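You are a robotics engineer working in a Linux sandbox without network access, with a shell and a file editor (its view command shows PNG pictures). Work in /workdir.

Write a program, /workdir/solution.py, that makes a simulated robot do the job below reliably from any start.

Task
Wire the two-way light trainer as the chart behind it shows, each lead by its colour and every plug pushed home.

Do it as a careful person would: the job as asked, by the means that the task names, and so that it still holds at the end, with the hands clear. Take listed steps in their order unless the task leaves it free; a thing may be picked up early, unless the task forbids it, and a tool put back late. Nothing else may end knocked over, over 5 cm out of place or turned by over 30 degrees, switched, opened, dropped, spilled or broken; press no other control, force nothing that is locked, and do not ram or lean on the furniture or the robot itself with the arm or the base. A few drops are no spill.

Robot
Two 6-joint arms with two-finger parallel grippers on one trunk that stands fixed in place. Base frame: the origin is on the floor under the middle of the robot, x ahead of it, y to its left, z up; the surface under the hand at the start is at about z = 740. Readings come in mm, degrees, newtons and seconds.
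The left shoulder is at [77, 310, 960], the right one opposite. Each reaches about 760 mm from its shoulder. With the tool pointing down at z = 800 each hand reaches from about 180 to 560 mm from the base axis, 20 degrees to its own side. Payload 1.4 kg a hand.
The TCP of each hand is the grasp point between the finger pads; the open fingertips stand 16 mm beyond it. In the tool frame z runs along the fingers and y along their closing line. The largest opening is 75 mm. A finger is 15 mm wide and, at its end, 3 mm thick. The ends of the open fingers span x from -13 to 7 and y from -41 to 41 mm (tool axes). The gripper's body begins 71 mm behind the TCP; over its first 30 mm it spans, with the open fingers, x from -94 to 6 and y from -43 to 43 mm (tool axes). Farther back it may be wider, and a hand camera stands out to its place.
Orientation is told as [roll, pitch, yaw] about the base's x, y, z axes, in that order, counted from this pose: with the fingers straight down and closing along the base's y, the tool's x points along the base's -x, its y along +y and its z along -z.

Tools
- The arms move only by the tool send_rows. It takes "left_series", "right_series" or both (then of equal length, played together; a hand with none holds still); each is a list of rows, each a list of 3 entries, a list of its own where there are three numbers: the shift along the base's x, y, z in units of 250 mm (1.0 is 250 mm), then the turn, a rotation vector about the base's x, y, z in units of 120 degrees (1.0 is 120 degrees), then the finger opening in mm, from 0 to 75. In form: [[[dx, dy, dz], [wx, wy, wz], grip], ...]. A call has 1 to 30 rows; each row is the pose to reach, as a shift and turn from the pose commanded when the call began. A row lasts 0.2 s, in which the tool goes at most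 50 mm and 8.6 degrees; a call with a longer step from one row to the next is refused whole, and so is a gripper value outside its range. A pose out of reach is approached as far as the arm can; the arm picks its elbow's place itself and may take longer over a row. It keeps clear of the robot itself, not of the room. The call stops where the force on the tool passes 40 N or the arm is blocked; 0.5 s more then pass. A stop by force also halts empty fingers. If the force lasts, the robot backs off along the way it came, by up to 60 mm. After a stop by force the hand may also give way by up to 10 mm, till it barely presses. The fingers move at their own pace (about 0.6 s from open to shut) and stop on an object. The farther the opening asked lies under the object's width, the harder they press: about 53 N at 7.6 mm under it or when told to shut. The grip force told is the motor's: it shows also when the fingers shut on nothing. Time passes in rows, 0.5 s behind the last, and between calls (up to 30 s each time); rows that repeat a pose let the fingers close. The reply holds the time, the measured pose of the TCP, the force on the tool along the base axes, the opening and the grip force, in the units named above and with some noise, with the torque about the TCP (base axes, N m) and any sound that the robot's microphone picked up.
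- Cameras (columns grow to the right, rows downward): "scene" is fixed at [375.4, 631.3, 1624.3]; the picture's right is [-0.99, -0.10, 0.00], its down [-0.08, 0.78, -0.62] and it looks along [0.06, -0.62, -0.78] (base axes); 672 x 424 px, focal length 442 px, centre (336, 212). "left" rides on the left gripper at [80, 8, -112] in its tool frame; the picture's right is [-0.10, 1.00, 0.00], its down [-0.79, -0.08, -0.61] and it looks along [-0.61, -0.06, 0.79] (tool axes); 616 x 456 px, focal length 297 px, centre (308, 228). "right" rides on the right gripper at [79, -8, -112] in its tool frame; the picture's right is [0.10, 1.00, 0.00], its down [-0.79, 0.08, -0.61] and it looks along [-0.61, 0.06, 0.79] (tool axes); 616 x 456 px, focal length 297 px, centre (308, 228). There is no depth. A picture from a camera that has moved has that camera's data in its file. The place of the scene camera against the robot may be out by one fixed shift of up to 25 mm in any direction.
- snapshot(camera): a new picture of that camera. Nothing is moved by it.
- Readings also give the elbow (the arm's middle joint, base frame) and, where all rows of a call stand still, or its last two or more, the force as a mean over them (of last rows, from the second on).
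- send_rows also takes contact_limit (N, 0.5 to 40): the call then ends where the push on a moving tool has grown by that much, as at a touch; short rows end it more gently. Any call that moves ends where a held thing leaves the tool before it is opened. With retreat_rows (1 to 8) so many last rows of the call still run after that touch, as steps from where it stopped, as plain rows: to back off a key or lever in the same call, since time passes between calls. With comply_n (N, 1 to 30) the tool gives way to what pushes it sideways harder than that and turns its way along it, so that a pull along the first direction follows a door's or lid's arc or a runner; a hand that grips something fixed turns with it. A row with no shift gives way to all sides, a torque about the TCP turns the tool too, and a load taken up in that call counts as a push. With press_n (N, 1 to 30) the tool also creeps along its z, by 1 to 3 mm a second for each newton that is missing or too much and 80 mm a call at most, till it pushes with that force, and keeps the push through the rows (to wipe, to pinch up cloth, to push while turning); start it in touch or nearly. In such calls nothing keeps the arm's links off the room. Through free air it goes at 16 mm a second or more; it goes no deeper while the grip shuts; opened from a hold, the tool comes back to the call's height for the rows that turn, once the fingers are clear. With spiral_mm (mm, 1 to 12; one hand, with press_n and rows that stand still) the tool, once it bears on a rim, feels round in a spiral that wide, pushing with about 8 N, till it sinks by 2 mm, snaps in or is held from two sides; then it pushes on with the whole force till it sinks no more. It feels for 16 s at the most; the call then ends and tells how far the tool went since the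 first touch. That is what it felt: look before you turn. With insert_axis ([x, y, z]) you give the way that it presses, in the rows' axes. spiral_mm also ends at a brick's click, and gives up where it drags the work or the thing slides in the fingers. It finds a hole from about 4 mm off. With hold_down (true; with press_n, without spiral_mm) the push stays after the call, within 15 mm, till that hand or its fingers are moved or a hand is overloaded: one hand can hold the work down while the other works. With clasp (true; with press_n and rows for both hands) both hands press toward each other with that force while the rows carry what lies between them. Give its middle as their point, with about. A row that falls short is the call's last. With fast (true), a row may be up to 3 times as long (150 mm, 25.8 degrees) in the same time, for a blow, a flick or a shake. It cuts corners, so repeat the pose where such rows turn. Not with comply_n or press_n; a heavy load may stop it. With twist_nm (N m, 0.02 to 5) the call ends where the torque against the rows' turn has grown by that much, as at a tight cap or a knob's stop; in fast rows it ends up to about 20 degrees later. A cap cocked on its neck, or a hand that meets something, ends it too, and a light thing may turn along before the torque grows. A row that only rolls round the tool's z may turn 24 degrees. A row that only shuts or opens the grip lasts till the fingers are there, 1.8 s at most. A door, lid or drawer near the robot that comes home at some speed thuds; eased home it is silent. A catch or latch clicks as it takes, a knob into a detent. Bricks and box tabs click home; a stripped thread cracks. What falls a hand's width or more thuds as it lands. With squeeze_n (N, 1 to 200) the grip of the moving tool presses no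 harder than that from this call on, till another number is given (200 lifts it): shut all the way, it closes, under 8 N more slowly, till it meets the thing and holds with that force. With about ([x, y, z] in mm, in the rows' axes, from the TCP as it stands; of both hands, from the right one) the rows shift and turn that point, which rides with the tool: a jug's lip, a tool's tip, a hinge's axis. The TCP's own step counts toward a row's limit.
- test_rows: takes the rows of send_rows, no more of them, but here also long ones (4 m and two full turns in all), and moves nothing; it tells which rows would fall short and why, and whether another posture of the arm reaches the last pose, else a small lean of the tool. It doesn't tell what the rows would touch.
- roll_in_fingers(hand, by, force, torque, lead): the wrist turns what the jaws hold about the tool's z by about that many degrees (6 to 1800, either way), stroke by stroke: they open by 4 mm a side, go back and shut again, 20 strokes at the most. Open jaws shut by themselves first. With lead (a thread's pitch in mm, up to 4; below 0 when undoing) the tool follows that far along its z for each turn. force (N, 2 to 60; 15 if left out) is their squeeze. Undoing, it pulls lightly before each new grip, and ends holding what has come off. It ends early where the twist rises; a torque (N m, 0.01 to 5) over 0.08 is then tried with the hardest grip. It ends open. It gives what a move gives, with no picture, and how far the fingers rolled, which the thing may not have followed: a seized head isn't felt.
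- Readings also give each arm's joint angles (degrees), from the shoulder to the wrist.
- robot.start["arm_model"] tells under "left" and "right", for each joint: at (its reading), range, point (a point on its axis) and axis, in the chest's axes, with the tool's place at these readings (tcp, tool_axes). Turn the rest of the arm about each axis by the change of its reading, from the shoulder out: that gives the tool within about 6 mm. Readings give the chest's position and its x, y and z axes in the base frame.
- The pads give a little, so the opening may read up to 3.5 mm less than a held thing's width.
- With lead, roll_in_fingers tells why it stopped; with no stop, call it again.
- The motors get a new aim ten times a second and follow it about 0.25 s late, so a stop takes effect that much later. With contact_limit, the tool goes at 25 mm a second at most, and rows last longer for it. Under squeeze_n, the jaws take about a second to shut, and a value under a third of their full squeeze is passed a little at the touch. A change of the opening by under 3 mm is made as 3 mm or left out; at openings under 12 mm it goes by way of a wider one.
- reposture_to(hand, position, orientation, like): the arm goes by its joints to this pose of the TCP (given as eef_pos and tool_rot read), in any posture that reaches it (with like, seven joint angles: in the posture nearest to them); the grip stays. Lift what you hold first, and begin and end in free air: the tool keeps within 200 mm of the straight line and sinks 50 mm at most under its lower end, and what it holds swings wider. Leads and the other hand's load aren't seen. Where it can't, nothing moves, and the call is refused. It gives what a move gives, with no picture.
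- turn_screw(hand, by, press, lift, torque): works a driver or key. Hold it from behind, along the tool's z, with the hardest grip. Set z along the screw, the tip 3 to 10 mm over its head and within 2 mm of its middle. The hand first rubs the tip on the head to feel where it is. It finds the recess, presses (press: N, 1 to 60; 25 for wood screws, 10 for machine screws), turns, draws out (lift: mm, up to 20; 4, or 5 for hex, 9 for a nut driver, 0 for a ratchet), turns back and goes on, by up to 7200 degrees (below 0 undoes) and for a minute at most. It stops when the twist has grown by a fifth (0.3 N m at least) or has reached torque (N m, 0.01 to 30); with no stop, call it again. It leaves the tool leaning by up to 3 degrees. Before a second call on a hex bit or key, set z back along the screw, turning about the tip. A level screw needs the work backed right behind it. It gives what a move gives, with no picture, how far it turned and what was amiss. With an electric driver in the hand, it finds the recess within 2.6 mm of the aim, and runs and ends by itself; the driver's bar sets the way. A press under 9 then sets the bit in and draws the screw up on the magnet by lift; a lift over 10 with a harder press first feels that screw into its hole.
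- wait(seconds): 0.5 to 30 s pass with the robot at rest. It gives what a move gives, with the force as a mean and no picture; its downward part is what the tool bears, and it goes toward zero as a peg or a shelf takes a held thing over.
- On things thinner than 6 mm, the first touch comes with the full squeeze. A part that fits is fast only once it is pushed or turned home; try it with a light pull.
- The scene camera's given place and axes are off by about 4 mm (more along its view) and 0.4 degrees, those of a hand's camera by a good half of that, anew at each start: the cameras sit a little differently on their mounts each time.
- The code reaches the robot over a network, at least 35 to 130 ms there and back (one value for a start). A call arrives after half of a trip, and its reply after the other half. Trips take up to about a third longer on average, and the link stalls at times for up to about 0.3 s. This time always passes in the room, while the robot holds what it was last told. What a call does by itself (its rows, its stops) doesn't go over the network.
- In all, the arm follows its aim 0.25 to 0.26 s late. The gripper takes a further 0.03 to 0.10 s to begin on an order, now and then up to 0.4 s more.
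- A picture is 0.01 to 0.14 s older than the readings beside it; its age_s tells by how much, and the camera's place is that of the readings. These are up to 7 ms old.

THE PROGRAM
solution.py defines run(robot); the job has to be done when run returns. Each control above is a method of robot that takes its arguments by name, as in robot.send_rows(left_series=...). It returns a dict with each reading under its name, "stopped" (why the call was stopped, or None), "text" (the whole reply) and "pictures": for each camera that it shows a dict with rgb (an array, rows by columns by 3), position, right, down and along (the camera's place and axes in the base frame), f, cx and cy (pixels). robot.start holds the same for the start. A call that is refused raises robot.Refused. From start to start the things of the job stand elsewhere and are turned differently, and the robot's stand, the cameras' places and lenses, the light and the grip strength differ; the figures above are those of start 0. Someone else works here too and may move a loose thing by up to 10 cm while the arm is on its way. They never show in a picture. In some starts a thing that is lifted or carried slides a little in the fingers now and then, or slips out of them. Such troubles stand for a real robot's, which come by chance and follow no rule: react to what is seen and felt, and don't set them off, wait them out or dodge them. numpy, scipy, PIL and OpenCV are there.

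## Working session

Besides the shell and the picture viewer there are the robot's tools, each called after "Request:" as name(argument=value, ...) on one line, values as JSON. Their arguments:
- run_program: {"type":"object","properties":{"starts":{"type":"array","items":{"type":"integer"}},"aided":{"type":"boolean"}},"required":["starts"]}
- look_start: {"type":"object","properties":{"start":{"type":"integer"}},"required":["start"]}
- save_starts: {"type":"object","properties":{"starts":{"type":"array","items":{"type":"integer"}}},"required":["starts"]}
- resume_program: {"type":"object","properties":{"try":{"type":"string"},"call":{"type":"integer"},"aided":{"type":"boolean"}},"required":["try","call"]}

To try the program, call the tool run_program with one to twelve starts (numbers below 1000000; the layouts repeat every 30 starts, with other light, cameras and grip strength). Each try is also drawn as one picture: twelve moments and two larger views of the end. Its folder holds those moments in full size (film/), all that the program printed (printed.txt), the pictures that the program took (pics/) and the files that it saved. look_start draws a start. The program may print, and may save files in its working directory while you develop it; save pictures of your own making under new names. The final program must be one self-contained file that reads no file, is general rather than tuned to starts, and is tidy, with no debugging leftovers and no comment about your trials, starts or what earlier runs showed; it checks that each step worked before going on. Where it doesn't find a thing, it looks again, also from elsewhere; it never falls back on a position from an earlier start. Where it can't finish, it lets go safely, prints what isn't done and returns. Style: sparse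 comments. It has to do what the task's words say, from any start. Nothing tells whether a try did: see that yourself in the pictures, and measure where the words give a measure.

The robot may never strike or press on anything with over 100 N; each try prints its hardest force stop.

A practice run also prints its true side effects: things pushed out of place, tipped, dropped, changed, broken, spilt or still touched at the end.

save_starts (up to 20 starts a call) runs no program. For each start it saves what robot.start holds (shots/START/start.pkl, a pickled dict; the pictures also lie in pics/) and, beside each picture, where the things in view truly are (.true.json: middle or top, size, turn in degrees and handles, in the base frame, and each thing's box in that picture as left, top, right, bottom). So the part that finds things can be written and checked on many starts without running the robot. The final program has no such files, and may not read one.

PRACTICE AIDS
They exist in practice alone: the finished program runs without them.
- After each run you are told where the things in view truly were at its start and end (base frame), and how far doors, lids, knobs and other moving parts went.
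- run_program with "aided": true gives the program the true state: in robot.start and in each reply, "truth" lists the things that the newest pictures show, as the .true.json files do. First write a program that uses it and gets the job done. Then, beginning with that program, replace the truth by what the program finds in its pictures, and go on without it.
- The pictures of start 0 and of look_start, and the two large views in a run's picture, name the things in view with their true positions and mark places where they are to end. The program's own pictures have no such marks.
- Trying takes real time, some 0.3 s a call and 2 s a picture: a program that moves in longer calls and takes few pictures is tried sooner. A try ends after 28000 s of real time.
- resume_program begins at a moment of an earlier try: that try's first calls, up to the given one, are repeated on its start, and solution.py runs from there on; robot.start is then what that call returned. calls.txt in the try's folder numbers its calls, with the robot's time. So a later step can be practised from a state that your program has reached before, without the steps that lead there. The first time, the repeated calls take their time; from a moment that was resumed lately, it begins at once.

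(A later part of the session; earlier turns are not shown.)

```bash
cd /workdir/dev && wc -l p[1-9]*_*.py && cat p1_geom.py p2_arm.py
```

```text
  168 p1_geom.py
  203 p2_arm.py
  179 p3_face.py
  241 p4_plug.py
   52 p4b_hand.py
  132 p5_move.py
  270 p6_plan.py
  597 p7_job.py
 1842 total
"""Wire the two-way light trainer: find each plug, pick it up and push it into its socket."""
import collections
import itertools
import pickle, time, traceback  #DBG

import cv2
import numpy as np
from scipy.ndimage import uniform_filter1d
from scipy.optimize import least_squares, minimize

TABLE = 740.0
SIDES = ('left', 'right')

# Trainer frame: origin in the middle of the socket row, x into the panel, y left, z up.
SOCKET_HEIGHT = 40.0
GROUP = 126.0
SOCKET_Y = [-((i // 3 - 1.5) * GROUP + (i % 3 - 1) * 36.0) for i in range(12)]
SOCKET_LABELS = 'PE N L COM 1 2 1 2 COM L N PE'.split()
CHART = {'green': (0, 11), 'blue': (1, 10), 'brown': (2, 3),
         'black': (4, 6), 'grey': (5, 7), 'orange': (8, 9)}
CORD_LENGTH = {**dict.fromkeys(CHART, 300.0), 'green': 580.0, 'blue': 510.0}
TABLE_EDGE = -182.0
YELLOW_LABEL = np.array([52.0, 189.0, 34.0])

# Plug frame: origin in the middle of the body, x along the pin.
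BODY, HALF, PIN, TAIL = 15.0, 6.0, 31.0, 24.0
HOME, LATCH = 14.3, 12.6

DOWN = np.diag([-1.0, 1.0, -1.0])
LOG, LIMIT, ONLY, FILM = [], 2200, (), False  #DBG
cv2.setNumThreads(1)  #DBG
def dbg(*a):  #DBG
    with open('dbg.txt', 'a') as f:  #DBG
        print(*[np.round(x, 1).tolist() if isinstance(x, (np.ndarray, float, np.floating)) else x for x in a], file=f)  #DBG


def rot(degrees):
    return cv2.Rodrigues(np.radians(np.asarray(degrees, float)))[0]


def rotvec(R):
    return np.degrees(cv2.Rodrigues(R)[0].ravel())


def about(axis, degrees):
    angle = np.radians(degrees)
    i, j = (axis + 1) % 3, (axis + 2) % 3
    R = np.zeros(np.shape(angle) + (3, 3))
    R[..., axis, axis] = 1
    R[..., i, i] = R[..., j, j] = np.cos(angle)
    R[..., j, i], R[..., i, j] = np.sin(angle), -np.sin(angle)
    return R


def rot_z(degrees):
    return about(2, degrees)


def wrap(degrees):
    return (degrees + 180.0) % 360.0 - 180.0


def heading(v):
    return np.degrees(np.arctan2(v[..., 1], v[..., 0]))


def direction(degrees):
    return rot_z(degrees)[..., 0]


def norm(v):
    return np.linalg.norm(v, axis=-1)


def ramp(x, zero, one):
    return np.clip((x - zero) / (one - zero), 0, 1)


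def blur(image, sigma):
    return cv2.GaussianBlur(image, (0, 0), sigma)


def corners(xs, ys, zs):
    return np.array(list(itertools.product(xs, ys, zs)), float)


def hand_rotation(yaw, tilt=0.0, roll=0.0):
    """Fingers down, leaning forward by tilt and rolled about the forward direction."""
    return rot_z(yaw) @ about(0, roll) @ about(1, -tilt) @ DOWN


def hand_angles(R):
    """The yaw, tilt and roll of hand_rotation."""
    M = R @ DOWN
    return np.degrees([np.arctan2(-M[0, 1], M[1, 1]), np.arctan2(M[2, 0], M[2, 2]), np.arcsin(M[2, 1])])


class Pose:
    """One rigid pose, or an array of them."""

    def __init__(self, p, R=np.eye(3)):
        self.p, self.R = np.array(p, float), R

    def __matmul__(self, other):
        return Pose((self.R @ other.p[..., None])[..., 0] + self.p, self.R @ other.R)

    def __call__(self, points):
        return np.asarray(points) @ self.R.swapaxes(-1, -2) + (self.p if self.p.ndim == 1 else self.p[..., None, :])

    def __getitem__(self, index):
        return Pose(self.p[index], self.R[index])

    def inv(self):
        back = self.R.swapaxes(-1, -2)
        return Pose(-(back @ self.p[..., None])[..., 0], back)

    def moved(self, shift):
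        return Pose(self.p + shift, self.R)

    @property
    def yaw(self):
        return heading(self.R[..., 0])


class Camera:
    """A pinhole camera; its pose is given in the frame of the points it projects."""

    def __init__(self, pose, f, centre):
        self.pose, self.f, self.centre = pose, f, np.array(centre, float)

    def at(self, pose):
        return Camera(pose, self.f, self.centre)

    def seen_from(self, frame):
        return self.at(frame.inv() @ self.pose)

    def project(self, points):
        q = (points - self.pose.p) @ self.pose.R
        return q[..., :2] / np.maximum(q[..., 2:], 5.0) * self.f + self.centre

    def ray(self, pixels):
        d = (np.asarray(pixels, float) - self.centre) / self.f
        return np.concatenate([d, np.ones_like(d[..., :1])], -1) @ self.pose.R.T

    def on_level(self, pixels, z):
        d = self.ray(pixels)
        return self.pose.p + d * (z - self.pose.p[2]) / np.minimum(d[..., 2:], -1e-3)

    def sample(self, images, points):
        uv = self.project(points).astype(np.float32)
        return [cv2.remap(im, uv[..., 0], uv[..., 1], cv2.INTER_LINEAR) for im in images]

    def silhouette(self, solids, shape, grow=0):
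        mask = np.zeros(shape[:2], np.uint8)
        for solid in solids:
            if ((solid - self.pose.p) @ self.pose.R[:, 2]).max() > 5:
                hull = cv2.convexHull(self.project(solid).round().astype(np.int32))
                cv2.fillConvexPoly(mask, hull, 1)
        return cv2.dilate(mask, np.ones((2 * grow + 1,) * 2, np.uint8)).astype(np.float32)


def stated_camera(picture):
    axes = np.array([picture['right'], picture['down'], picture['along']], float).T
    u, _, vt = np.linalg.svd(axes)
    return Camera(Pose(picture['position'], u @ vt), picture['f'],
                  (picture['cx'] - 0.5, picture['cy'] - 0.5))


FINGER = np.array([[8, 0, 16], [8, 3, 16], [-4, 0, 16], [-4, 3, 16], [8, 7, -8], [-20, 0, -8],
                   [-20, 7, -8], [8, 27, -52], [8, 26, -66], [8, 0, -66], [-52, 0, -52],
                   [-52, 27, -52], [-94, 27, -66], [-94, 0, -66]], float)
FINGER_APEX = np.array([8.5, 1.2, 12.5])
JOINTS = [0, 1, 3, 4, 5, 6]
STICTION = np.array([0.45, 0.9, 0.9, 0.65, 0.55, 0.55])
STIFFNESS = np.array([80.0, 80.0, 80.0, 12.0, 11.0, 11.0])
# The corner of the robot's stand, with room for the hand's camera.
STAND = np.array([192.0, 446.0, 872.0])
DETOURS = corners((0, 12, -12, 30, -30, 60, -60, 90, -90), (0, -12, -25, 10),
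                  (0, 10, -10, 22, -22, 40, -40, 65, -65, 100, -100, 150, -150, -220))


def fingertips(opening):
    return corners((8, -4), (-opening / 2 - 3, opening / 2 + 3), (16,))


def gripper_solids(opening):
    solids = [part * [1, s, 1] + [0, s * opening / 2, 0]
              for s in (1, -1) for part in (FINGER[:7], FINGER[4:])]
    return solids + [corners((8, -94), (-46, 46), (-64, -100))]


class Setback(Exception):
    """A step did not work and has to be begun again."""


class Lost(Setback):
    """A thing was not found."""


class Arm:
    """Kinematics of one arm, with the errors between its readings and its true pose."""

    def __init__(self, start, side):
        model, chest = start['arm_model'][side], np.array(start['chest position'], float)
        self.side, self.sign = side, 1 if side == 'left' else -1
        self.q0 = np.array(model['at'], float)[JOINTS]
        # The elbow is kept bent and the wrist off the trunk.
        low, high = np.array(model['range'], float)[JOINTS].T
        self.low = np.maximum(low + 2, [-110, -25, 24, -90, 30, -180])
        self.high = np.minimum(high - 2, [110, 110, 160, 90, 150, 180])
        self.points = np.array(model['point'], float)[JOINTS] + chest
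        axes = np.array(model['axis'], float)[JOINTS]
        self.axes = axes / np.linalg.norm(axes, axis=1)[:, None]
        self.tool0 = Pose(np.array(model['tcp']) + chest, rot(rotvec(np.array(model['tool_axes']).T)))
        self.base = self.points[0]
        self.measure_links()
        self.q = self.q0.copy()
        self.read(start)
        self.cmd, self.aim = self.q.copy(), self.fk(self.q)
        self.grip, self.load = 75.0, 0.0
        self.lens = stated_camera(start['pictures'][side])
        self.stated_mount = self.fk(self.q).inv() @ self.lens.pose
        self.mount_shift = np.zeros(3)
        # Six joint offsets, sag of shoulder and elbow with reach, turn of the camera on its mount.
        self.errors = np.zeros(11)

    def measure_links(self):
        tool, _, points = self.chain(np.array([0.0, 0, 90, 90, 90, 0]))
        wrist = np.r_[points[5, :2], points[4, 2]]
        self.wrist, self.drop = tool.inv()(wrist), points[3, 2] - wrist[2]
        self.shoulder = (points[1] - self.base)[[2, 0]]
        self.links = np.diff(points[1:4, [2, 0]], axis=0)

    def read(self, reply):
        roll, pitch, yaw = reply[self.side + '_tool_rot']
        R = rot_z(yaw) @ about(1, pitch) @ about(0, roll) @ DOWN
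        self.q = self.joints_of(Pose(reply[self.side + '_eef_pos'], R),
                                np.array(reply[self.side + '_joint angles'], float)[JOINTS])
        self.opening = reply[self.side + '_opening']
        self.force = np.array(reply[self.side + '_ft_force'], float)

    def allow_for_lag(self):
        """What the joints lag by, beyond their friction, is added to all further commands."""
        self.cmd = self.q + np.clip(self.cmd - self.q, -1.5 * STICTION, 1.5 * STICTION)
        self.aim = self.fk(self.cmd)

    def joints_of(self, pose, near):
        q = self.ik(pose, near)
        return near if q is None else q

    def chain(self, q):
        R, t, axes, points = np.eye(3), np.zeros(3), [], []
        for axis, point, angle in zip(self.axes, self.points, q - self.q0):
            axes.append(R @ axis)
            points.append(R @ point + t)
            R = R @ rot(axis * angle)
            t = points[-1] - R @ point
        return Pose(t, R) @ self.tool0, np.array(axes), np.array(points)

    def fk(self, q):
        return self.chain(q)[0]

    def ik(self, pose, q):
        q = np.array(q, float)
        for _ in range(25):
            tool, axes, points = self.chain(q)
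            J = np.vstack([np.radians(np.cross(axes, tool.p - points)).T, axes.T])
            error = np.r_[pose.p - tool.p, rotvec(pose.R @ tool.R.T)]
            if np.abs(error).max() < 0.005:
                return q
            step = np.linalg.solve(J.T @ J + 1e-4 * np.eye(6), J.T @ error)
            q += step * min(1.0, 25.0 / np.abs(step).max())
        return None

    def joint_error(self, q, errors=None):
        e = self.errors if errors is None else errors
        return e[:6] + np.array([0, e[6], e[7], 0, 0, 0]) * (q[..., 1:2] - 30.0) / 30.0

    def tool(self, q=None, errors=None):
        q = self.q if q is None else q
        return self.fk(q + self.joint_error(q, errors))

    def mount(self, errors=None):
        e = self.errors if errors is None else errors
        # Turned about the fingertips, whose place in the picture is known.
        turn, pivot = rot(e[8:]), FINGER_APEX * [1, 0, 1]
        return Pose(pivot - turn @ pivot, turn) @ self.stated_mount.moved(self.mount_shift)

    def posture(self, pose):
        """Joint readings, in closed form, that put the true tool at each pose."""
        wrist = pose.p + pose.R @ self.wrist - self.base
        azimuth = heading(wrist)
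        M = rot_z(-azimuth) @ pose.R @ DOWN
        pitch = np.arctan2(M[..., 0, 2], M[..., 2, 2])
        span = np.stack([wrist[..., 2] + self.drop * np.cos(pitch),
                         norm(wrist[..., :2]) + self.drop * np.sin(pitch)], -1) - self.shoulder
        (a, b), (upper, fore) = norm(self.links), heading(self.links)
        bend = np.arccos(np.clip((norm(span) ** 2 - a * a - b * b) / (2 * a * b), -1, 1))
        q1 = heading(span) - np.degrees(np.arctan2(b * np.sin(bend), a + b * np.cos(bend))) - upper
        q2 = 90 + np.degrees(bend) - (fore - upper)
        q = np.stack([-self.sign * azimuth, q1, q2, 180 + np.degrees(pitch) - q1 - q2,
                      90 - self.sign * np.degrees(np.arcsin(np.clip(M[..., 1, 2], -1, 1))),
                      self.sign * np.degrees(np.arctan2(M[..., 1, 0], M[..., 1, 1]))], -1)
        return q - self.joint_error(q)

    def leeway(self, pose, reserve=0.0):
        """Degrees left to the nearest joint limit, less a reserve, or half the mm left to the robot's own body."""
        q, points = self.posture(pose), pose([self.stated_mount.p, (0, 34, -40), (0, -34, -40)])
        stand = (np.abs(points) - STAND).max(-1).min(-1)
        shoulder = norm((points[..., 0, :] - self.base)[..., :2]) - 105
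        return np.minimum(np.minimum(q - self.low, self.high - q).min(-1) - reserve, np.minimum(stand, shoulder) / 2)

    def solve(self, pose):
        q = self.posture(pose)
        if np.minimum(q - self.low, self.high - q).min() < -1:
            raise Setback('a pose is out of reach')
        q = self.joints_of(pose, q + self.joint_error(q))
        return q - self.joint_error(q)

    def near(self, p, yaw, tilt=25.0, roll=0.0):
        """Joints for the reachable pose that is most like the one given."""
        turn, lean, pull = DETOURS.T
        outward = rot_z(heading(p - self.base))[:, 0]
        poses = Pose(p + pull[:, None] * outward, hand_rotation(yaw + turn, tilt + lean, roll))
        cost = np.abs(DETOURS) @ [0.7, 1, 1] + 100 * np.maximum(0, 3 - self.leeway(poses))
        return np.clip(self.posture(poses[cost.argmin()]), self.low, self.high)

    def over(self, tool, height):
        return self.near(np.r_[tool.p[:2], height], *hand_angles(tool.R))

    def give(self, q, force, point, torque=np.zeros(3)):
        """How far the soft joints must be aimed beyond q to exert a force at a point of the tool."""
        tool, axes, points = self.chain(q + self.joint_error(q))
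        return np.degrees((axes * (np.cross(tool(point) - points, force) / 1000 + torque)).sum(1) / STIFFNESS)


class View:
    """One picture of a hand camera."""

    def __init__(self, arm, picture):
        self.arm, self.rgb, self.opening = arm, np.asarray(picture['rgb']), arm.opening
        self.q = arm.joints_of(stated_camera(picture).pose @ arm.stated_mount.inv(), arm.q)
        self.in_hand = arm.lens.at(arm.mount())
        self.free = 1 - self.in_hand.silhouette(gripper_solids(self.opening), self.rgb.shape, 4)
        self.measured = None

    @property
    def camera(self):
        return self.arm.lens.at(self.measured or self.arm.tool(self.q) @ self.arm.mount())


def fingertip_shift(arm, views):
    """How far the camera sits from its stated place, by the tips of the open fingers."""
    bright = np.max([v.rgb.max(-1) for v in views], 0).astype(np.float32)
    tips = np.array([FINGER_APEX * [1, s, 1] + [0, s * views[0].opening / 2, 0] for s in (-1, 1)])
    found = []
    for u, v in arm.lens.at(arm.stated_mount).project(tips):
        patch = cv2.resize(cv2.getRectSubPix(bright, (41, 51), (u, v + 5)), None, fx=4, fy=4,
                           interpolation=cv2.INTER_CUBIC)
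        dark = patch < (np.percentile(patch, 4) + np.percentile(patch[:120], 60)) / 2
        _, labels, stats, _ = cv2.connectedComponentsWithStats(dark.astype(np.uint8))
        rows, cols = np.nonzero(labels == 1 + stats[1:, 4].argmax())
        band = cols[(rows > rows.min() + 8) & (rows < rows.min() + 24)]
        if not 3 < len(band) / 60 < 11:
            return None
        found.append([u - 20.4 + band.mean() / 4, v - 20.4 + rows.min() / 4])
    fit = least_squares(lambda d: (arm.lens.at(arm.stated_mount.moved(d)).project(tips) - found).ravel(),
                        np.zeros(3))
    return fit.x if np.abs(fit.fun).max() < 1.0 and norm(fit.x) < 12 else None
```

```bash
cd /workdir/dev && cat p5_move.py p6_plan.py
```

```text
# A dying swing, which lets the joints settle in the middle of their friction.
DITHER = np.outer((-0.7, 0.6, -0.5, 0.4, -0.3, 0.15, 0.0), STICTION * [1, 1.35, -1, 1, 1, 1])
STRAIN = np.array([2.5, 3.2, 3.2, 5.5, 5.5, 6.0])


def glide(arm, start, goal, step=44.0, straight=True):
    """Tool poses from one joint vector to another, turning as the joints would."""
    a, b, count = arm.fk(start), arm.fk(goal), 1
    while True:
        poses = []
        for s in np.linspace(0, 1, count + 1):
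            pose, line = arm.fk(start + (goal - start) * s), a.p + (b.p - a.p) * s
            poses.append(Pose(line if straight else np.r_[pose.p[:2], line[2]], pose.R))
        worst = max(max(norm(u.p - v.p) / step, norm(rotvec(u.R @ v.R.T)) / 7.8) for u, v in zip(poses, poses[1:]))
        if worst <= 1:
            return poses[1:]
        count = max(count + 1, int(count * worst))


def route(arm, goals, **manner):
    return [pose for start, goal in zip(goals, goals[1:]) for pose in glide(arm, start, goal, **manner)]


def evenly(goals):
    """Joint goals along the same way, smoothed so that a dangling plug does not start to swing."""
    way = np.r_[0, np.cumsum(norm(np.diff(goals, axis=0)) + 1e-6)]
    steps = np.linspace(0, way[-1], int(np.clip(way[-1] / 2.5, 8, 25)))
    path = np.array([np.interp(steps, way, angles) for angles in np.transpose(goals)]).T
    return uniform_filter1d(np.pad(path, ((3, 3), (0, 0)), 'edge'), 6, axis=0, mode='nearest')[1:]


class Rig:
    """Moves the arms and takes pictures."""

    def __init__(self, robot):
        self.robot = robot
        self.arms = [Arm(robot.start, side) for side in SIDES]
        self.snapped = False
        self.reply = robot.start  #DBG

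    def play(self, arm, path):
        """Plays a list of tool poses; returns why it stopped, or None."""
        while path:
            turns = [rotvec(pose.R @ arm.aim.R.T) for pose in path[:30]]
            turns = list(itertools.takewhile(lambda turn: norm(turn) < 150, turns))
            rows = [[((pose.p - arm.aim.p) / 250).tolist(), (turn / 120).tolist(), float(arm.grip)]
                    for pose, turn in zip(path, turns)]
            reply = self.robot.send_rows(**{arm.side + '_series': rows})
            self.reply = reply  #DBG
            arm.read(reply)
            self.snapped |= 'snap' in str(reply.get('heard'))
            short = 'out of reach' in reply['text'] and norm(arm.force) < 6
            if 'out of reach' in reply['text']: dbg('  !! short', [l for l in reply['text'].splitlines() if 'out of reach' in l][0][55:160], [f.name for f in traceback.extract_stack()[-5:-1]])  #DBG
            arm.aim = arm.fk(arm.q) if reply['stopped'] or short else path[len(rows) - 1]
            arm.cmd, path = arm.joints_of(arm.aim, arm.q), path[len(rows):]
            LOG.append(('move', dict(side=arm.side, q=arm.q, cmd=arm.cmd, text=reply['text'] if reply['stopped'] or reply.get('heard') else '', clock=reply['clock'], F=arm.force, opening=arm.opening, n=len(rows), by=[f.name for f in traceback.extract_stack()[-4:-1]])))  #DBG
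            if reply['stopped'] or reply.get('heard'): dbg('  !!', reply['clock'], str(reply['stopped'])[:90], reply.get('heard'))  #DBG
            if reply['stopped']:
                return reply['stopped']
            if reply['clock'] > LIMIT: raise TimeoutError  #DBG
        return None

    def drive(self, arm, goals, then=(), **manner):
        """Goes through joint goals, which may lie beyond what the hand touches, and then through offsets."""
        return self.play(arm, route(arm, [arm.cmd, *goals], **manner) + route(arm, [goals[-1], *(goals[-1] + d for d in then)]))

    def held_back(self, arm, force):
        stretch = np.interp(arm.q[2], (30, 70), (1, 0))
        return (norm(arm.force) > force + 3.5 * stretch and (np.abs(arm.cmd - arm.q) > STRAIN * (1 + 1.6 * stretch)).any()
                or norm(arm.aim.p - arm.fk(arm.q).p) > 32)

    def go(self, arm, goals, **manner):
        """A move that is meant to touch nothing; returns how far the joints then lag."""
        stopped = self.drive(arm, goals, **manner)
        if stopped:
            raise Setback(stopped)
        if np.abs(arm.cmd - arm.q).max() > 3: dbg('  !! lag', arm.cmd - arm.q, 'q', arm.q, 'F', arm.force)  #DBG
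        if self.held_back(arm, 6):
            self.drive(arm, [arm.q])
            raise Setback('the hand is held back')
        return arm.cmd - arm.q

    def move(self, arm, *goals, **manner):
        if goals:
            self.go(arm, goals, **manner)
            arm.allow_for_lag()

    def creep(self, arm, near, goal, within):
        """Comes up to near with each joint already turning towards goal; returns their lag, which then stays the same."""
        way, line = np.sign(goal - near), arm.fk(goal).p - arm.fk(near).p
        run, lag = way * np.maximum(0.6 * np.abs(goal - near) + STICTION, 2.8 * STICTION), 0.7 * way * STICTION
        for i in range(4):
            lag = self.go(arm, [near + lag - share * run for share in (1, 1, 0.75, 0.5, 0.25, 0)], step=20)
            off = norm(np.cross(arm.fk(arm.q).p - arm.fk(near).p, line)) / norm(line)
            if i and off < within + 3 * (i == 3):
                dbg('    crept', i + 1, arm.fk(arm.q).p - arm.fk(near).p)  #DBG
                return lag
        raise Setback('the hand does not come into line')

    def tow(self, arm, *goals):
        """Moves what is held in short stages, and backs off if a lead holds it back."""
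        path = route(arm, [arm.cmd, *goals], step=29)
        while path:
            back, count = arm.cmd, 2 + sum(norm(pose.p - arm.aim.p) < 62 for pose in path[2:5])
            stopped, path = self.play(arm, path[:count]), path[count:]
            self.check_held(arm)
            if stopped or self.held_back(arm, 4):
                dbg('  !! caught', arm.cmd - arm.q, 'F', arm.force)  #DBG
                self.drive(arm, [back])
                raise Setback('a lead is caught')

    def holding(self, arm):
        return arm.grip == 0 and arm.opening > arm.load

    def check_held(self, arm):
        if not self.holding(arm):
            raise Setback('the fingers are empty')

    def set_grip(self, arm, opening):
        arm.grip = opening
        self.play(arm, [arm.aim])

    def look(self, arm):
        reply = self.robot.snapshot(camera=arm.side)
        view = View(arm, reply['pictures'][arm.side])
        view.truth = reply.get('truth')  #DBG
        self.n = getattr(self, 'n', 0) + 1; view.n = self.n  #DBG
        view.entry = dict(n=self.n, side=arm.side, picture={**reply['pictures'][arm.side], 'rgb': None}, truth=view.truth, opening=arm.opening, errors=arm.errors.copy(), shift=arm.mount_shift.copy(), q=view.q, place=self.calibration.place.copy(), seated=dict(self.seated), clock=self.reply['clock'], by=[f.name for f in traceback.extract_stack() if f.name not in ('scan', 'look')][-1])  #DBG
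        LOG.append(('snap', view.entry))  #DBG
        return view


OPEN, SHUT, PINCH = 26.0, 11.2, 18.0
STANDOFF = 14.0
FLEX = 0.4
RELAY = 25.0
LANE = -115.0
# A short lead hangs this far below the hand that holds one of its plugs.
HANG = 368.0
ALOFT = TABLE + HANG + 70
CAMERA_SOLID = corners((60, 100), (-30, 30), (-92, -135))
MOTOR_SOLID = corners((5, -90), (-55, 55), (-100, -200))
# Room that is better left alone: the chart behind the trainer and the bench to its sides.
SOFT_SOLIDS = [corners((200, 450), (-330, 330), (-40, 300)), corners((-190, 450), (540, 900), (-40, 30)),
               corners((-190, 450), (-900, -560), (-40, 30))]

Plan = collections.namedtuple('Plan', 'cost risk arm target tool turn tilt roll skew direct', defaults=[None] * 8)
Tug = collections.namedtuple('Tug', 'cost arm target tool skew goal spot roll', defaults=[None] * 6 + [0])


def hand_points(opening):
    return np.unique([a + (b - a) * s for solid in gripper_solids(opening) + [CAMERA_SOLID, MOTOR_SOLID]
                      for a, b in itertools.combinations(solid, 2) if norm(a - b) > 10
                      for s in (0, 0.25, 0.5, 0.75, 1)], axis=0)


def clearance(tools, points, solids):
    points = tools(points).astype(np.float32)
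    low, high, least = points.min(1), points.max(1), np.full(len(points), 99.0)
    for solid in solids:
        a, b = np.float32(solid.min(0)), np.float32(solid.max(0))
        close = ((low < b + 15) & (high > a - 15)).all(1)
        gap = np.maximum(a - points[close], points[close] - b)
        least[close] = np.minimum(least[close], (norm(np.maximum(gap, 0)) + np.minimum(gap.max(-1), 0)).min(-1))
    return least


def grasp_poses(turn, tilt, roll, along, opening):
    """Tool poses in the frame of a lying plug, with the fingertips on the table."""
    R = hand_rotation(0, tilt, roll)
    z = -HALF - (R @ fingertips(opening).T)[..., 2, :].min(-1)
    hand = Pose(np.stack([-(R @ [2, 0, 16])[..., 0], -z * R[..., 2, 1] / R[..., 1, 1], z], -1), R)
    return Pose(np.multiply.outer(along, [1, 0, 0]), rot_z(turn)) @ hand


def at_socket(socket, depth, R=np.eye(3), offset=(0, 0)):
    """A plug's pose in the trainer frame, with the tip of its pin at that depth."""
    return Pose([depth, SOCKET_Y[socket] + offset[0], offset[1]], R) @ Pose([-PIN, 0, 0])


def cord_root(socket):
    return np.array([-50.0, SOCKET_Y[socket], 0])


def spots_at(points, yaw):
    """Poses of lying plugs in the trainer frame."""
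    return lying(points[..., 0], points[..., 1], yaw, -SOCKET_HEIGHT)


def aloft(arm, points, height=ALOFT):
    """Tool poses, high up, from which a held lead hangs over these points."""
    way = (points - arm.base) * [1, 1, 0]
    yaw = heading(way)
    return Pose(points * [1, 1, 0] + 22 * direction(yaw) + [0, 0, height],
                hand_rotation(yaw, np.interp(norm(way), (280, 600), (47, 77))))


class Planner:
    """Chooses arms, grasps and places to lay a plug down. Costs are on one scale; 30 is a doubtful step."""

    def __init__(self, calibration, seated):
        self.calibration, self.seated = calibration, seated
        self.arms, self.table, self.failures = calibration.arms, TableMap(), []
        self.turn, self.skew, self.roll, self.tilt, self.along = np.array(list(itertools.product(
            (0, 180), (0, 10, -10, 20, -20, 30, -30), (0, 8, -8, 16, -16), (25, 16, 34, 6, 42), (-3, -7))), float).T
        self.grasps = grasp_poses(self.turn + self.skew, self.tilt, self.roll, self.along * (1 - np.abs(self.skew) / 30), OPEN)
        self.holds = grasp_poses(0, self.tilt[:10], 0, self.along[:10], SHUT)
        self.style = (0.2 * np.abs(self.tilt - 25) + 0.2 * np.abs(self.roll) + self.roll ** 2 / 50 + self.turn / 40
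                      + 0.1 * np.abs(self.skew) + self.skew ** 2 / 100 - 0.3 * (self.along + 3))
        self.open_hand, self.shut_hand = hand_points(OPEN), hand_points(SHUT)

    @property
    def trainer(self):
        return self.calibration.trainer

    def solids(self):
        return TRAINER_SOLIDS + [corners((-44, 0), SOCKET_Y[s] + np.array([-7, 7]), (-7, 7)) for s in self.seated]

    def table_cost(self, arm, tools):
        """The cost of putting the open hand at each of these poses; infinite where it cannot go."""
        leeway = np.minimum(arm.leeway(tools), arm.leeway(tools.moved([0, 0, 25])))
        cost, reached = np.full(len(leeway), np.inf), leeway > 1
        if reached.any():
            local = self.trainer.inv() @ tools[reached]
            cords = [corners((-80, -44), SOCKET_Y[s] + np.array([-15, 15]), (-30, 4)) for s in self.seated]
            hard = clearance(local, self.open_hand, self.solids())
            soft = clearance(local, self.open_hand, SOFT_SOLIDS + cords)
            cost[reached] = np.where(hard < 3, np.inf, 5 * ramp(leeway[reached], 10, 0) + 12 * ramp(hard, 14, 3)
                                     + 15 * ramp(soft, 5, -30))
        return cost

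    def socket_cost(self, arm, holds, socket):
        """For each way of holding a plug, the cost of pushing it home and the best roll about its pin."""
        rolls, costs = np.array([0, 12, -12]), []
        for roll in rolls:
            home, before = [at_socket(socket, depth, about(0, roll)) @ holds for depth in (HOME, -STANDOFF - 6)]
            leeway = np.minimum(arm.leeway(self.trainer @ home, 10), arm.leeway(self.trainer @ before, 3))
            room = clearance(home, self.shut_hand, TRAINER_SOLIDS)
            costs.append(np.where((leeway < 0) | (room < 0), np.inf,
                                  abs(roll) / 4 + 8 * ramp(leeway, 15, 0) + 10 * ramp(room, 4, 0)))
        return np.min(costs, 0), rolls[np.argmin(costs, 0)]

    def past_failures(self, point, skew=0, roll=0):
        return sum(8 + 12 * ramp(np.abs(skew - failed.skew) + np.abs(roll - failed.roll), 25, 0)
                   for failed in self.failures if norm(failed.target.p - point) < 15)

    def pick(self, plug, socket):
        """The best way to pick a plug up: straight for its socket, or else to lay it down better."""
        tools, best = plug @ self.grasps, Plan(np.inf, np.inf)
        style = self.style + self.past_failures(plug.p, self.skew, self.roll)
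        for arm in self.arms:
            onward = np.minimum(np.resize(self.socket_cost(arm, self.holds, socket)[0], len(style)) + self.turn, RELAY)
            cost = style + onward + 1e4 * (arm.leeway(tools) < 1)
            for batch in np.array_split(np.argsort(cost), 20):
                if cost[batch[0]] > min(best.cost, 1e3):
                    break
                total = cost[batch] + self.table_cost(arm, tools[batch])
                if total.min() < best.cost:
                    i = batch[total.argmin()]
                    best = Plan(total.min(), total.min() - onward[i], arm, plug, tools[i], self.turn[i], self.tilt[i],
                                self.roll[i], self.skew[i], onward[i] < RELAY)
        return best

    def clutter(self, spots, colour, doubt):
        footprint = spots(corners(np.linspace(-20 - doubt, 26 + doubt, 18), np.linspace(-18 - doubt, 18 + doubt, 16), (0,)))
        return 1 - np.minimum(self.table.at('wood', footprint) + self.table.at(colour, footprint), 1).mean(1)

    def best_spots(self, spots, cost, colour, socket, doubt=0.0):
        """Which of these places suit a plug that is to be taken on to a socket; returns them with their costs."""
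        cost, tools = cost + 80 * self.clutter(spots, colour, doubt), self.trainer @ spots @ self.grasps[0]
        takers = [(arm, min(self.socket_cost(arm, self.holds[:1], socket)[0][0], RELAY)) for arm in self.arms]
        best = np.argsort(cost + np.min([extra + 45 * (arm.leeway(tools) < 1) for arm, extra in takers], 0))[:200]
        return best, cost[best] + np.min([extra + np.minimum(self.table_cost(arm, tools[best]), 45)
                                          for arm, extra in takers], 0)

    def resting_place(self, arm, hold, colour, socket, anchor, nearby):
        """Where to lay a held plug so that some arm can take it from there to its socket."""
        grid = corners(np.arange(-140, -50, 12), np.arange(-378, 379, 18), np.arange(-120, 121, 20))
        spots = spots_at(grid, grid[:, 2])
        cord, tools = spots([[-55, 0, 0]])[:, 0], self.trainer @ spots @ hold
        cost = (0.02 * np.abs(grid[:, 2]) + 0.01 * np.abs(grid[:, 1] - SOCKET_Y[socket]) + 10 * ramp(cord[:, 0], -165, -200)
                + 1e3 * (arm.leeway(tools) < 1))
        if anchor is not None:
            cost += np.maximum(0, norm(cord - cord_root(anchor)) + 130 - CORD_LENGTH[colour]) / 2
        if nearby:
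            cost += 0.15 * np.abs(norm((tools.p - arm.tool().p)[:, :2]) - 45)
        best, cost = self.best_spots(spots, cost, colour, socket)
        cost += self.table_cost(arm, tools[best])
        if cost.min() > 500:
            raise Setback('there is no place to lay the plug down')
        dbg('  rest', cost.min(), grid[best[cost.argmin()]])  #DBG
        return self.trainer @ spots[best[cost.argmin()]]

    def landing(self, arm, colour, y, socket):
        """Where to let the dangling twin down while the held plug is brought to y: the cost, the aim and where it ends."""
        grid = corners(np.arange(-130, -53, 8), np.r_[-230:-89:10, 90:231:10], (0,))
        spots = spots_at(grid + [0, y, 0], heading(grid - [LANE, 0, 0]))
        # It hangs back towards the robot, and is dragged along where the cord runs out.
        drag = np.outer(np.clip(grid[:, 1], -140, 140) - grid[:, 1], [0, 0.6, 0])
        rests = spots.moved(drag + [-20, 0, 0])
        cost = (20 * (grid[:, 1] * (SOCKET_Y[socket] - y) < 0) + 0.03 * (230 - np.abs(grid[:, 1]))
                + 10 * ramp(grid[:, 0], -105, -135) + 40 * self.clutter(rests.moved(drag), colour, 8)
                + 1e3 * (arm.leeway(aloft(arm, (self.trainer @ spots @ Pose([PIN, 0, 0])).p)) < 2))
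        best, cost = self.best_spots(rests, cost, colour, socket, 10)
        i = best[cost.argmin()]
        return cost.min(), self.trainer @ spots[i], self.trainer @ rests[i]

    def traces(self, colour, anchor, plug):
        """Guesses at a free plug's cord: points from the plug's end on, the length of cord up to each, and a cost."""
        if plug is not None:
            path = self.table.trace(colour, plug([-TAIL, 0, 0]), plug.yaw + 180, 270)
            yield path, 5.0 * np.arange(len(path)), 0
        if anchor is not None:
            path = self.table.trace(colour, cord_root(anchor), 180, CORD_LENGTH[colour])
            yield path[::-1], CORD_LENGTH[colour] - 10 - 5.0 * np.arange(len(path))[::-1], 0
        for lump in self.table.lumps(colour)[:4]:
            if plug is None or norm(lump - plug.p) > 25:
                path = self.table.trace(colour, lump, np.arange(0, 360, 20), 200)
                yield path, 5.0 * np.arange(len(path)) - TAIL, 25

    def pinches(self, colour, anchor, path, lengths, doubt):
        """The clearest points of a traced cord, each with the best way to pinch it."""
        cords, lengths = spots_at(path[2:-2], heading(path[:-4] - path[4:]))[::3], lengths[2:-2:3]
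        core, flanks = [cords(corners(np.arange(-12, 13, 2), ys, (0,))) for ys in ((0,), (-13, -10, -7, 7, 10, 13))]
        raised = (anchor is not None) & (CORD_LENGTH[colour] - lengths < 105)
        costs = (30 * (1 - self.table.at(colour, core).mean(1)) + 90 * (1 - self.table.at('wood', flanks).mean(1))
                 + lengths / 20 + 1e3 * (raised | (lengths < 20)) + [self.past_failures(p) for p in self.trainer(cords.p)])
        turn, skew, tilt = corners((0, 180), (0, 22, -22, 44, -44, 58, -58), (8, 20, 32, 42)).T
        grasps = grasp_poses(turn + skew, tilt, 0, 0 * turn, PINCH)
        for i in np.argsort(costs)[:12]:
            tools = self.trainer @ cords[i] @ grasps
            for arm in self.arms:
                cost = costs[i] + self.table_cost(arm, tools) + skew ** 2 / 100 + tilt / 10
                if cost.min() < 100:
                    best = cost.argmin()
                    yield Tug(cost[best] + doubt, arm, self.trainer @ cords[i], tools[best], skew[best]), lengths[i]

    def drag(self, pinch, length, end, colour, socket, anchor):
        """Adds to a pinch the goal that leaves the trailing plug, now at end, in the best place."""
        start = self.trainer.inv()(pinch.target.p)
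        turn, far, _ = corners(np.arange(0, 360, 12), np.arange(30, 331, 20), (0,)).T
        shifts = far[:, None] * direction(turn)
        goals = start + shifts
        pull = (goals - end) * [1, 1, 0]
        moved = norm(pull) - length - TAIL
        line = end + np.linspace(0.1, 1, 16)[:, None, None] * pull
        barred = (((line[..., 0] > -4) & (line[..., 0] < 106) & (np.abs(line[..., 1]) < 275)).any(0) | (moved < 35)
                  | (goals[:, 0] < TABLE_EDGE + 12) | (goals[:, 0] > 160) | (np.abs(goals[:, 1]) > 490))
        if anchor is not None:
            barred |= norm(goals - cord_root(anchor)) > CORD_LENGTH[colour] - length - 30
        tools = Pose(pinch.tool.p + shifts @ self.trainer.R.T + [0, 0, 10], np.tile(pinch.tool.R, (len(far), 1, 1)))
        cost = (0.12 * np.abs(wrap(heading(pull) - heading(start - end))) + far / 50
                + 1e3 * (barred | (pinch.arm.leeway(tools) < 1)))
        spots = spots_at(end + moved[:, None] * direction(heading(pull)), heading(-pull))
        best, cost = self.best_spots(spots, cost, colour, socket, 6)
        halfway = tools[best].moved((pinch.tool.p - tools[best].p) / 2 + [0, 0, 20])
        cost += (self.table_cost(pinch.arm, tools[best]) + self.table_cost(pinch.arm, halfway)) / 3
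        i = best[cost.argmin()]
        return pinch._replace(cost=pinch.cost + cost.min(), goal=tools[i], spot=self.trainer @ spots[i])

    def tug(self, colour, socket, anchor, plug):
        """The best way to draw a plug into the open by its cord."""
        best, plug = Tug(500), plug and self.trainer.inv() @ plug
        for path, lengths, doubt in self.traces(colour, anchor, plug):
            if len(path) > 6:
                end = np.r_[path[0], 0] + (lengths[0] + TAIL) * direction(heading(path[0] - path[4]))
                end = plug.p if plug and not doubt else end
                for pinch, length in sorted(self.pinches(colour, anchor, path, lengths, doubt), key=lambda p: p[0].cost):
                    if pinch.cost < best.cost:
                        best = min(best, self.drag(pinch, length, end, colour, socket, anchor), key=lambda t: t.cost)
        return best


class Approach:
    """A held plug in front of its socket."""

    def __init__(self, arm, frame, hold, socket, roll):
        self.arm, self.frame, self.hold, self.socket, self.roll = arm, frame, hold, socket, roll

    @property
    def pin(self):
        return self.hold.inv()([PIN, 0, 0])

    def tool(self, depth, offset=(0, 0)):
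        return self.frame @ at_socket(self.socket, depth, about(0, self.roll), offset) @ self.hold

    def aim(self, depth, force=0.0, offset=(0, 0), torque=(0, 0)):
        """Joint goal that pushes with a force; it bears down a little, as the tip rises under load."""
        q = self.arm.solve(self.tool(depth, offset))
        return q + self.arm.give(q, self.frame.R @ [force, 0, -0.15 * force], self.pin, self.frame.R @ [0, *torque])

    def push(self, force, torque=(0, 0)):
        return self.aim(HOME + FLEX * force, force, torque=torque)

    def tip(self):
        return (self.frame.inv() @ self.arm.tool())(self.pin) - [0, SOCKET_Y[self.socket], 0]

    def most_force(self):
        """The hardest push that the wrist bears in this posture."""
        return min(30, 26 / np.abs(self.aim(HOME, 1) - self.aim(HOME)).max())
```

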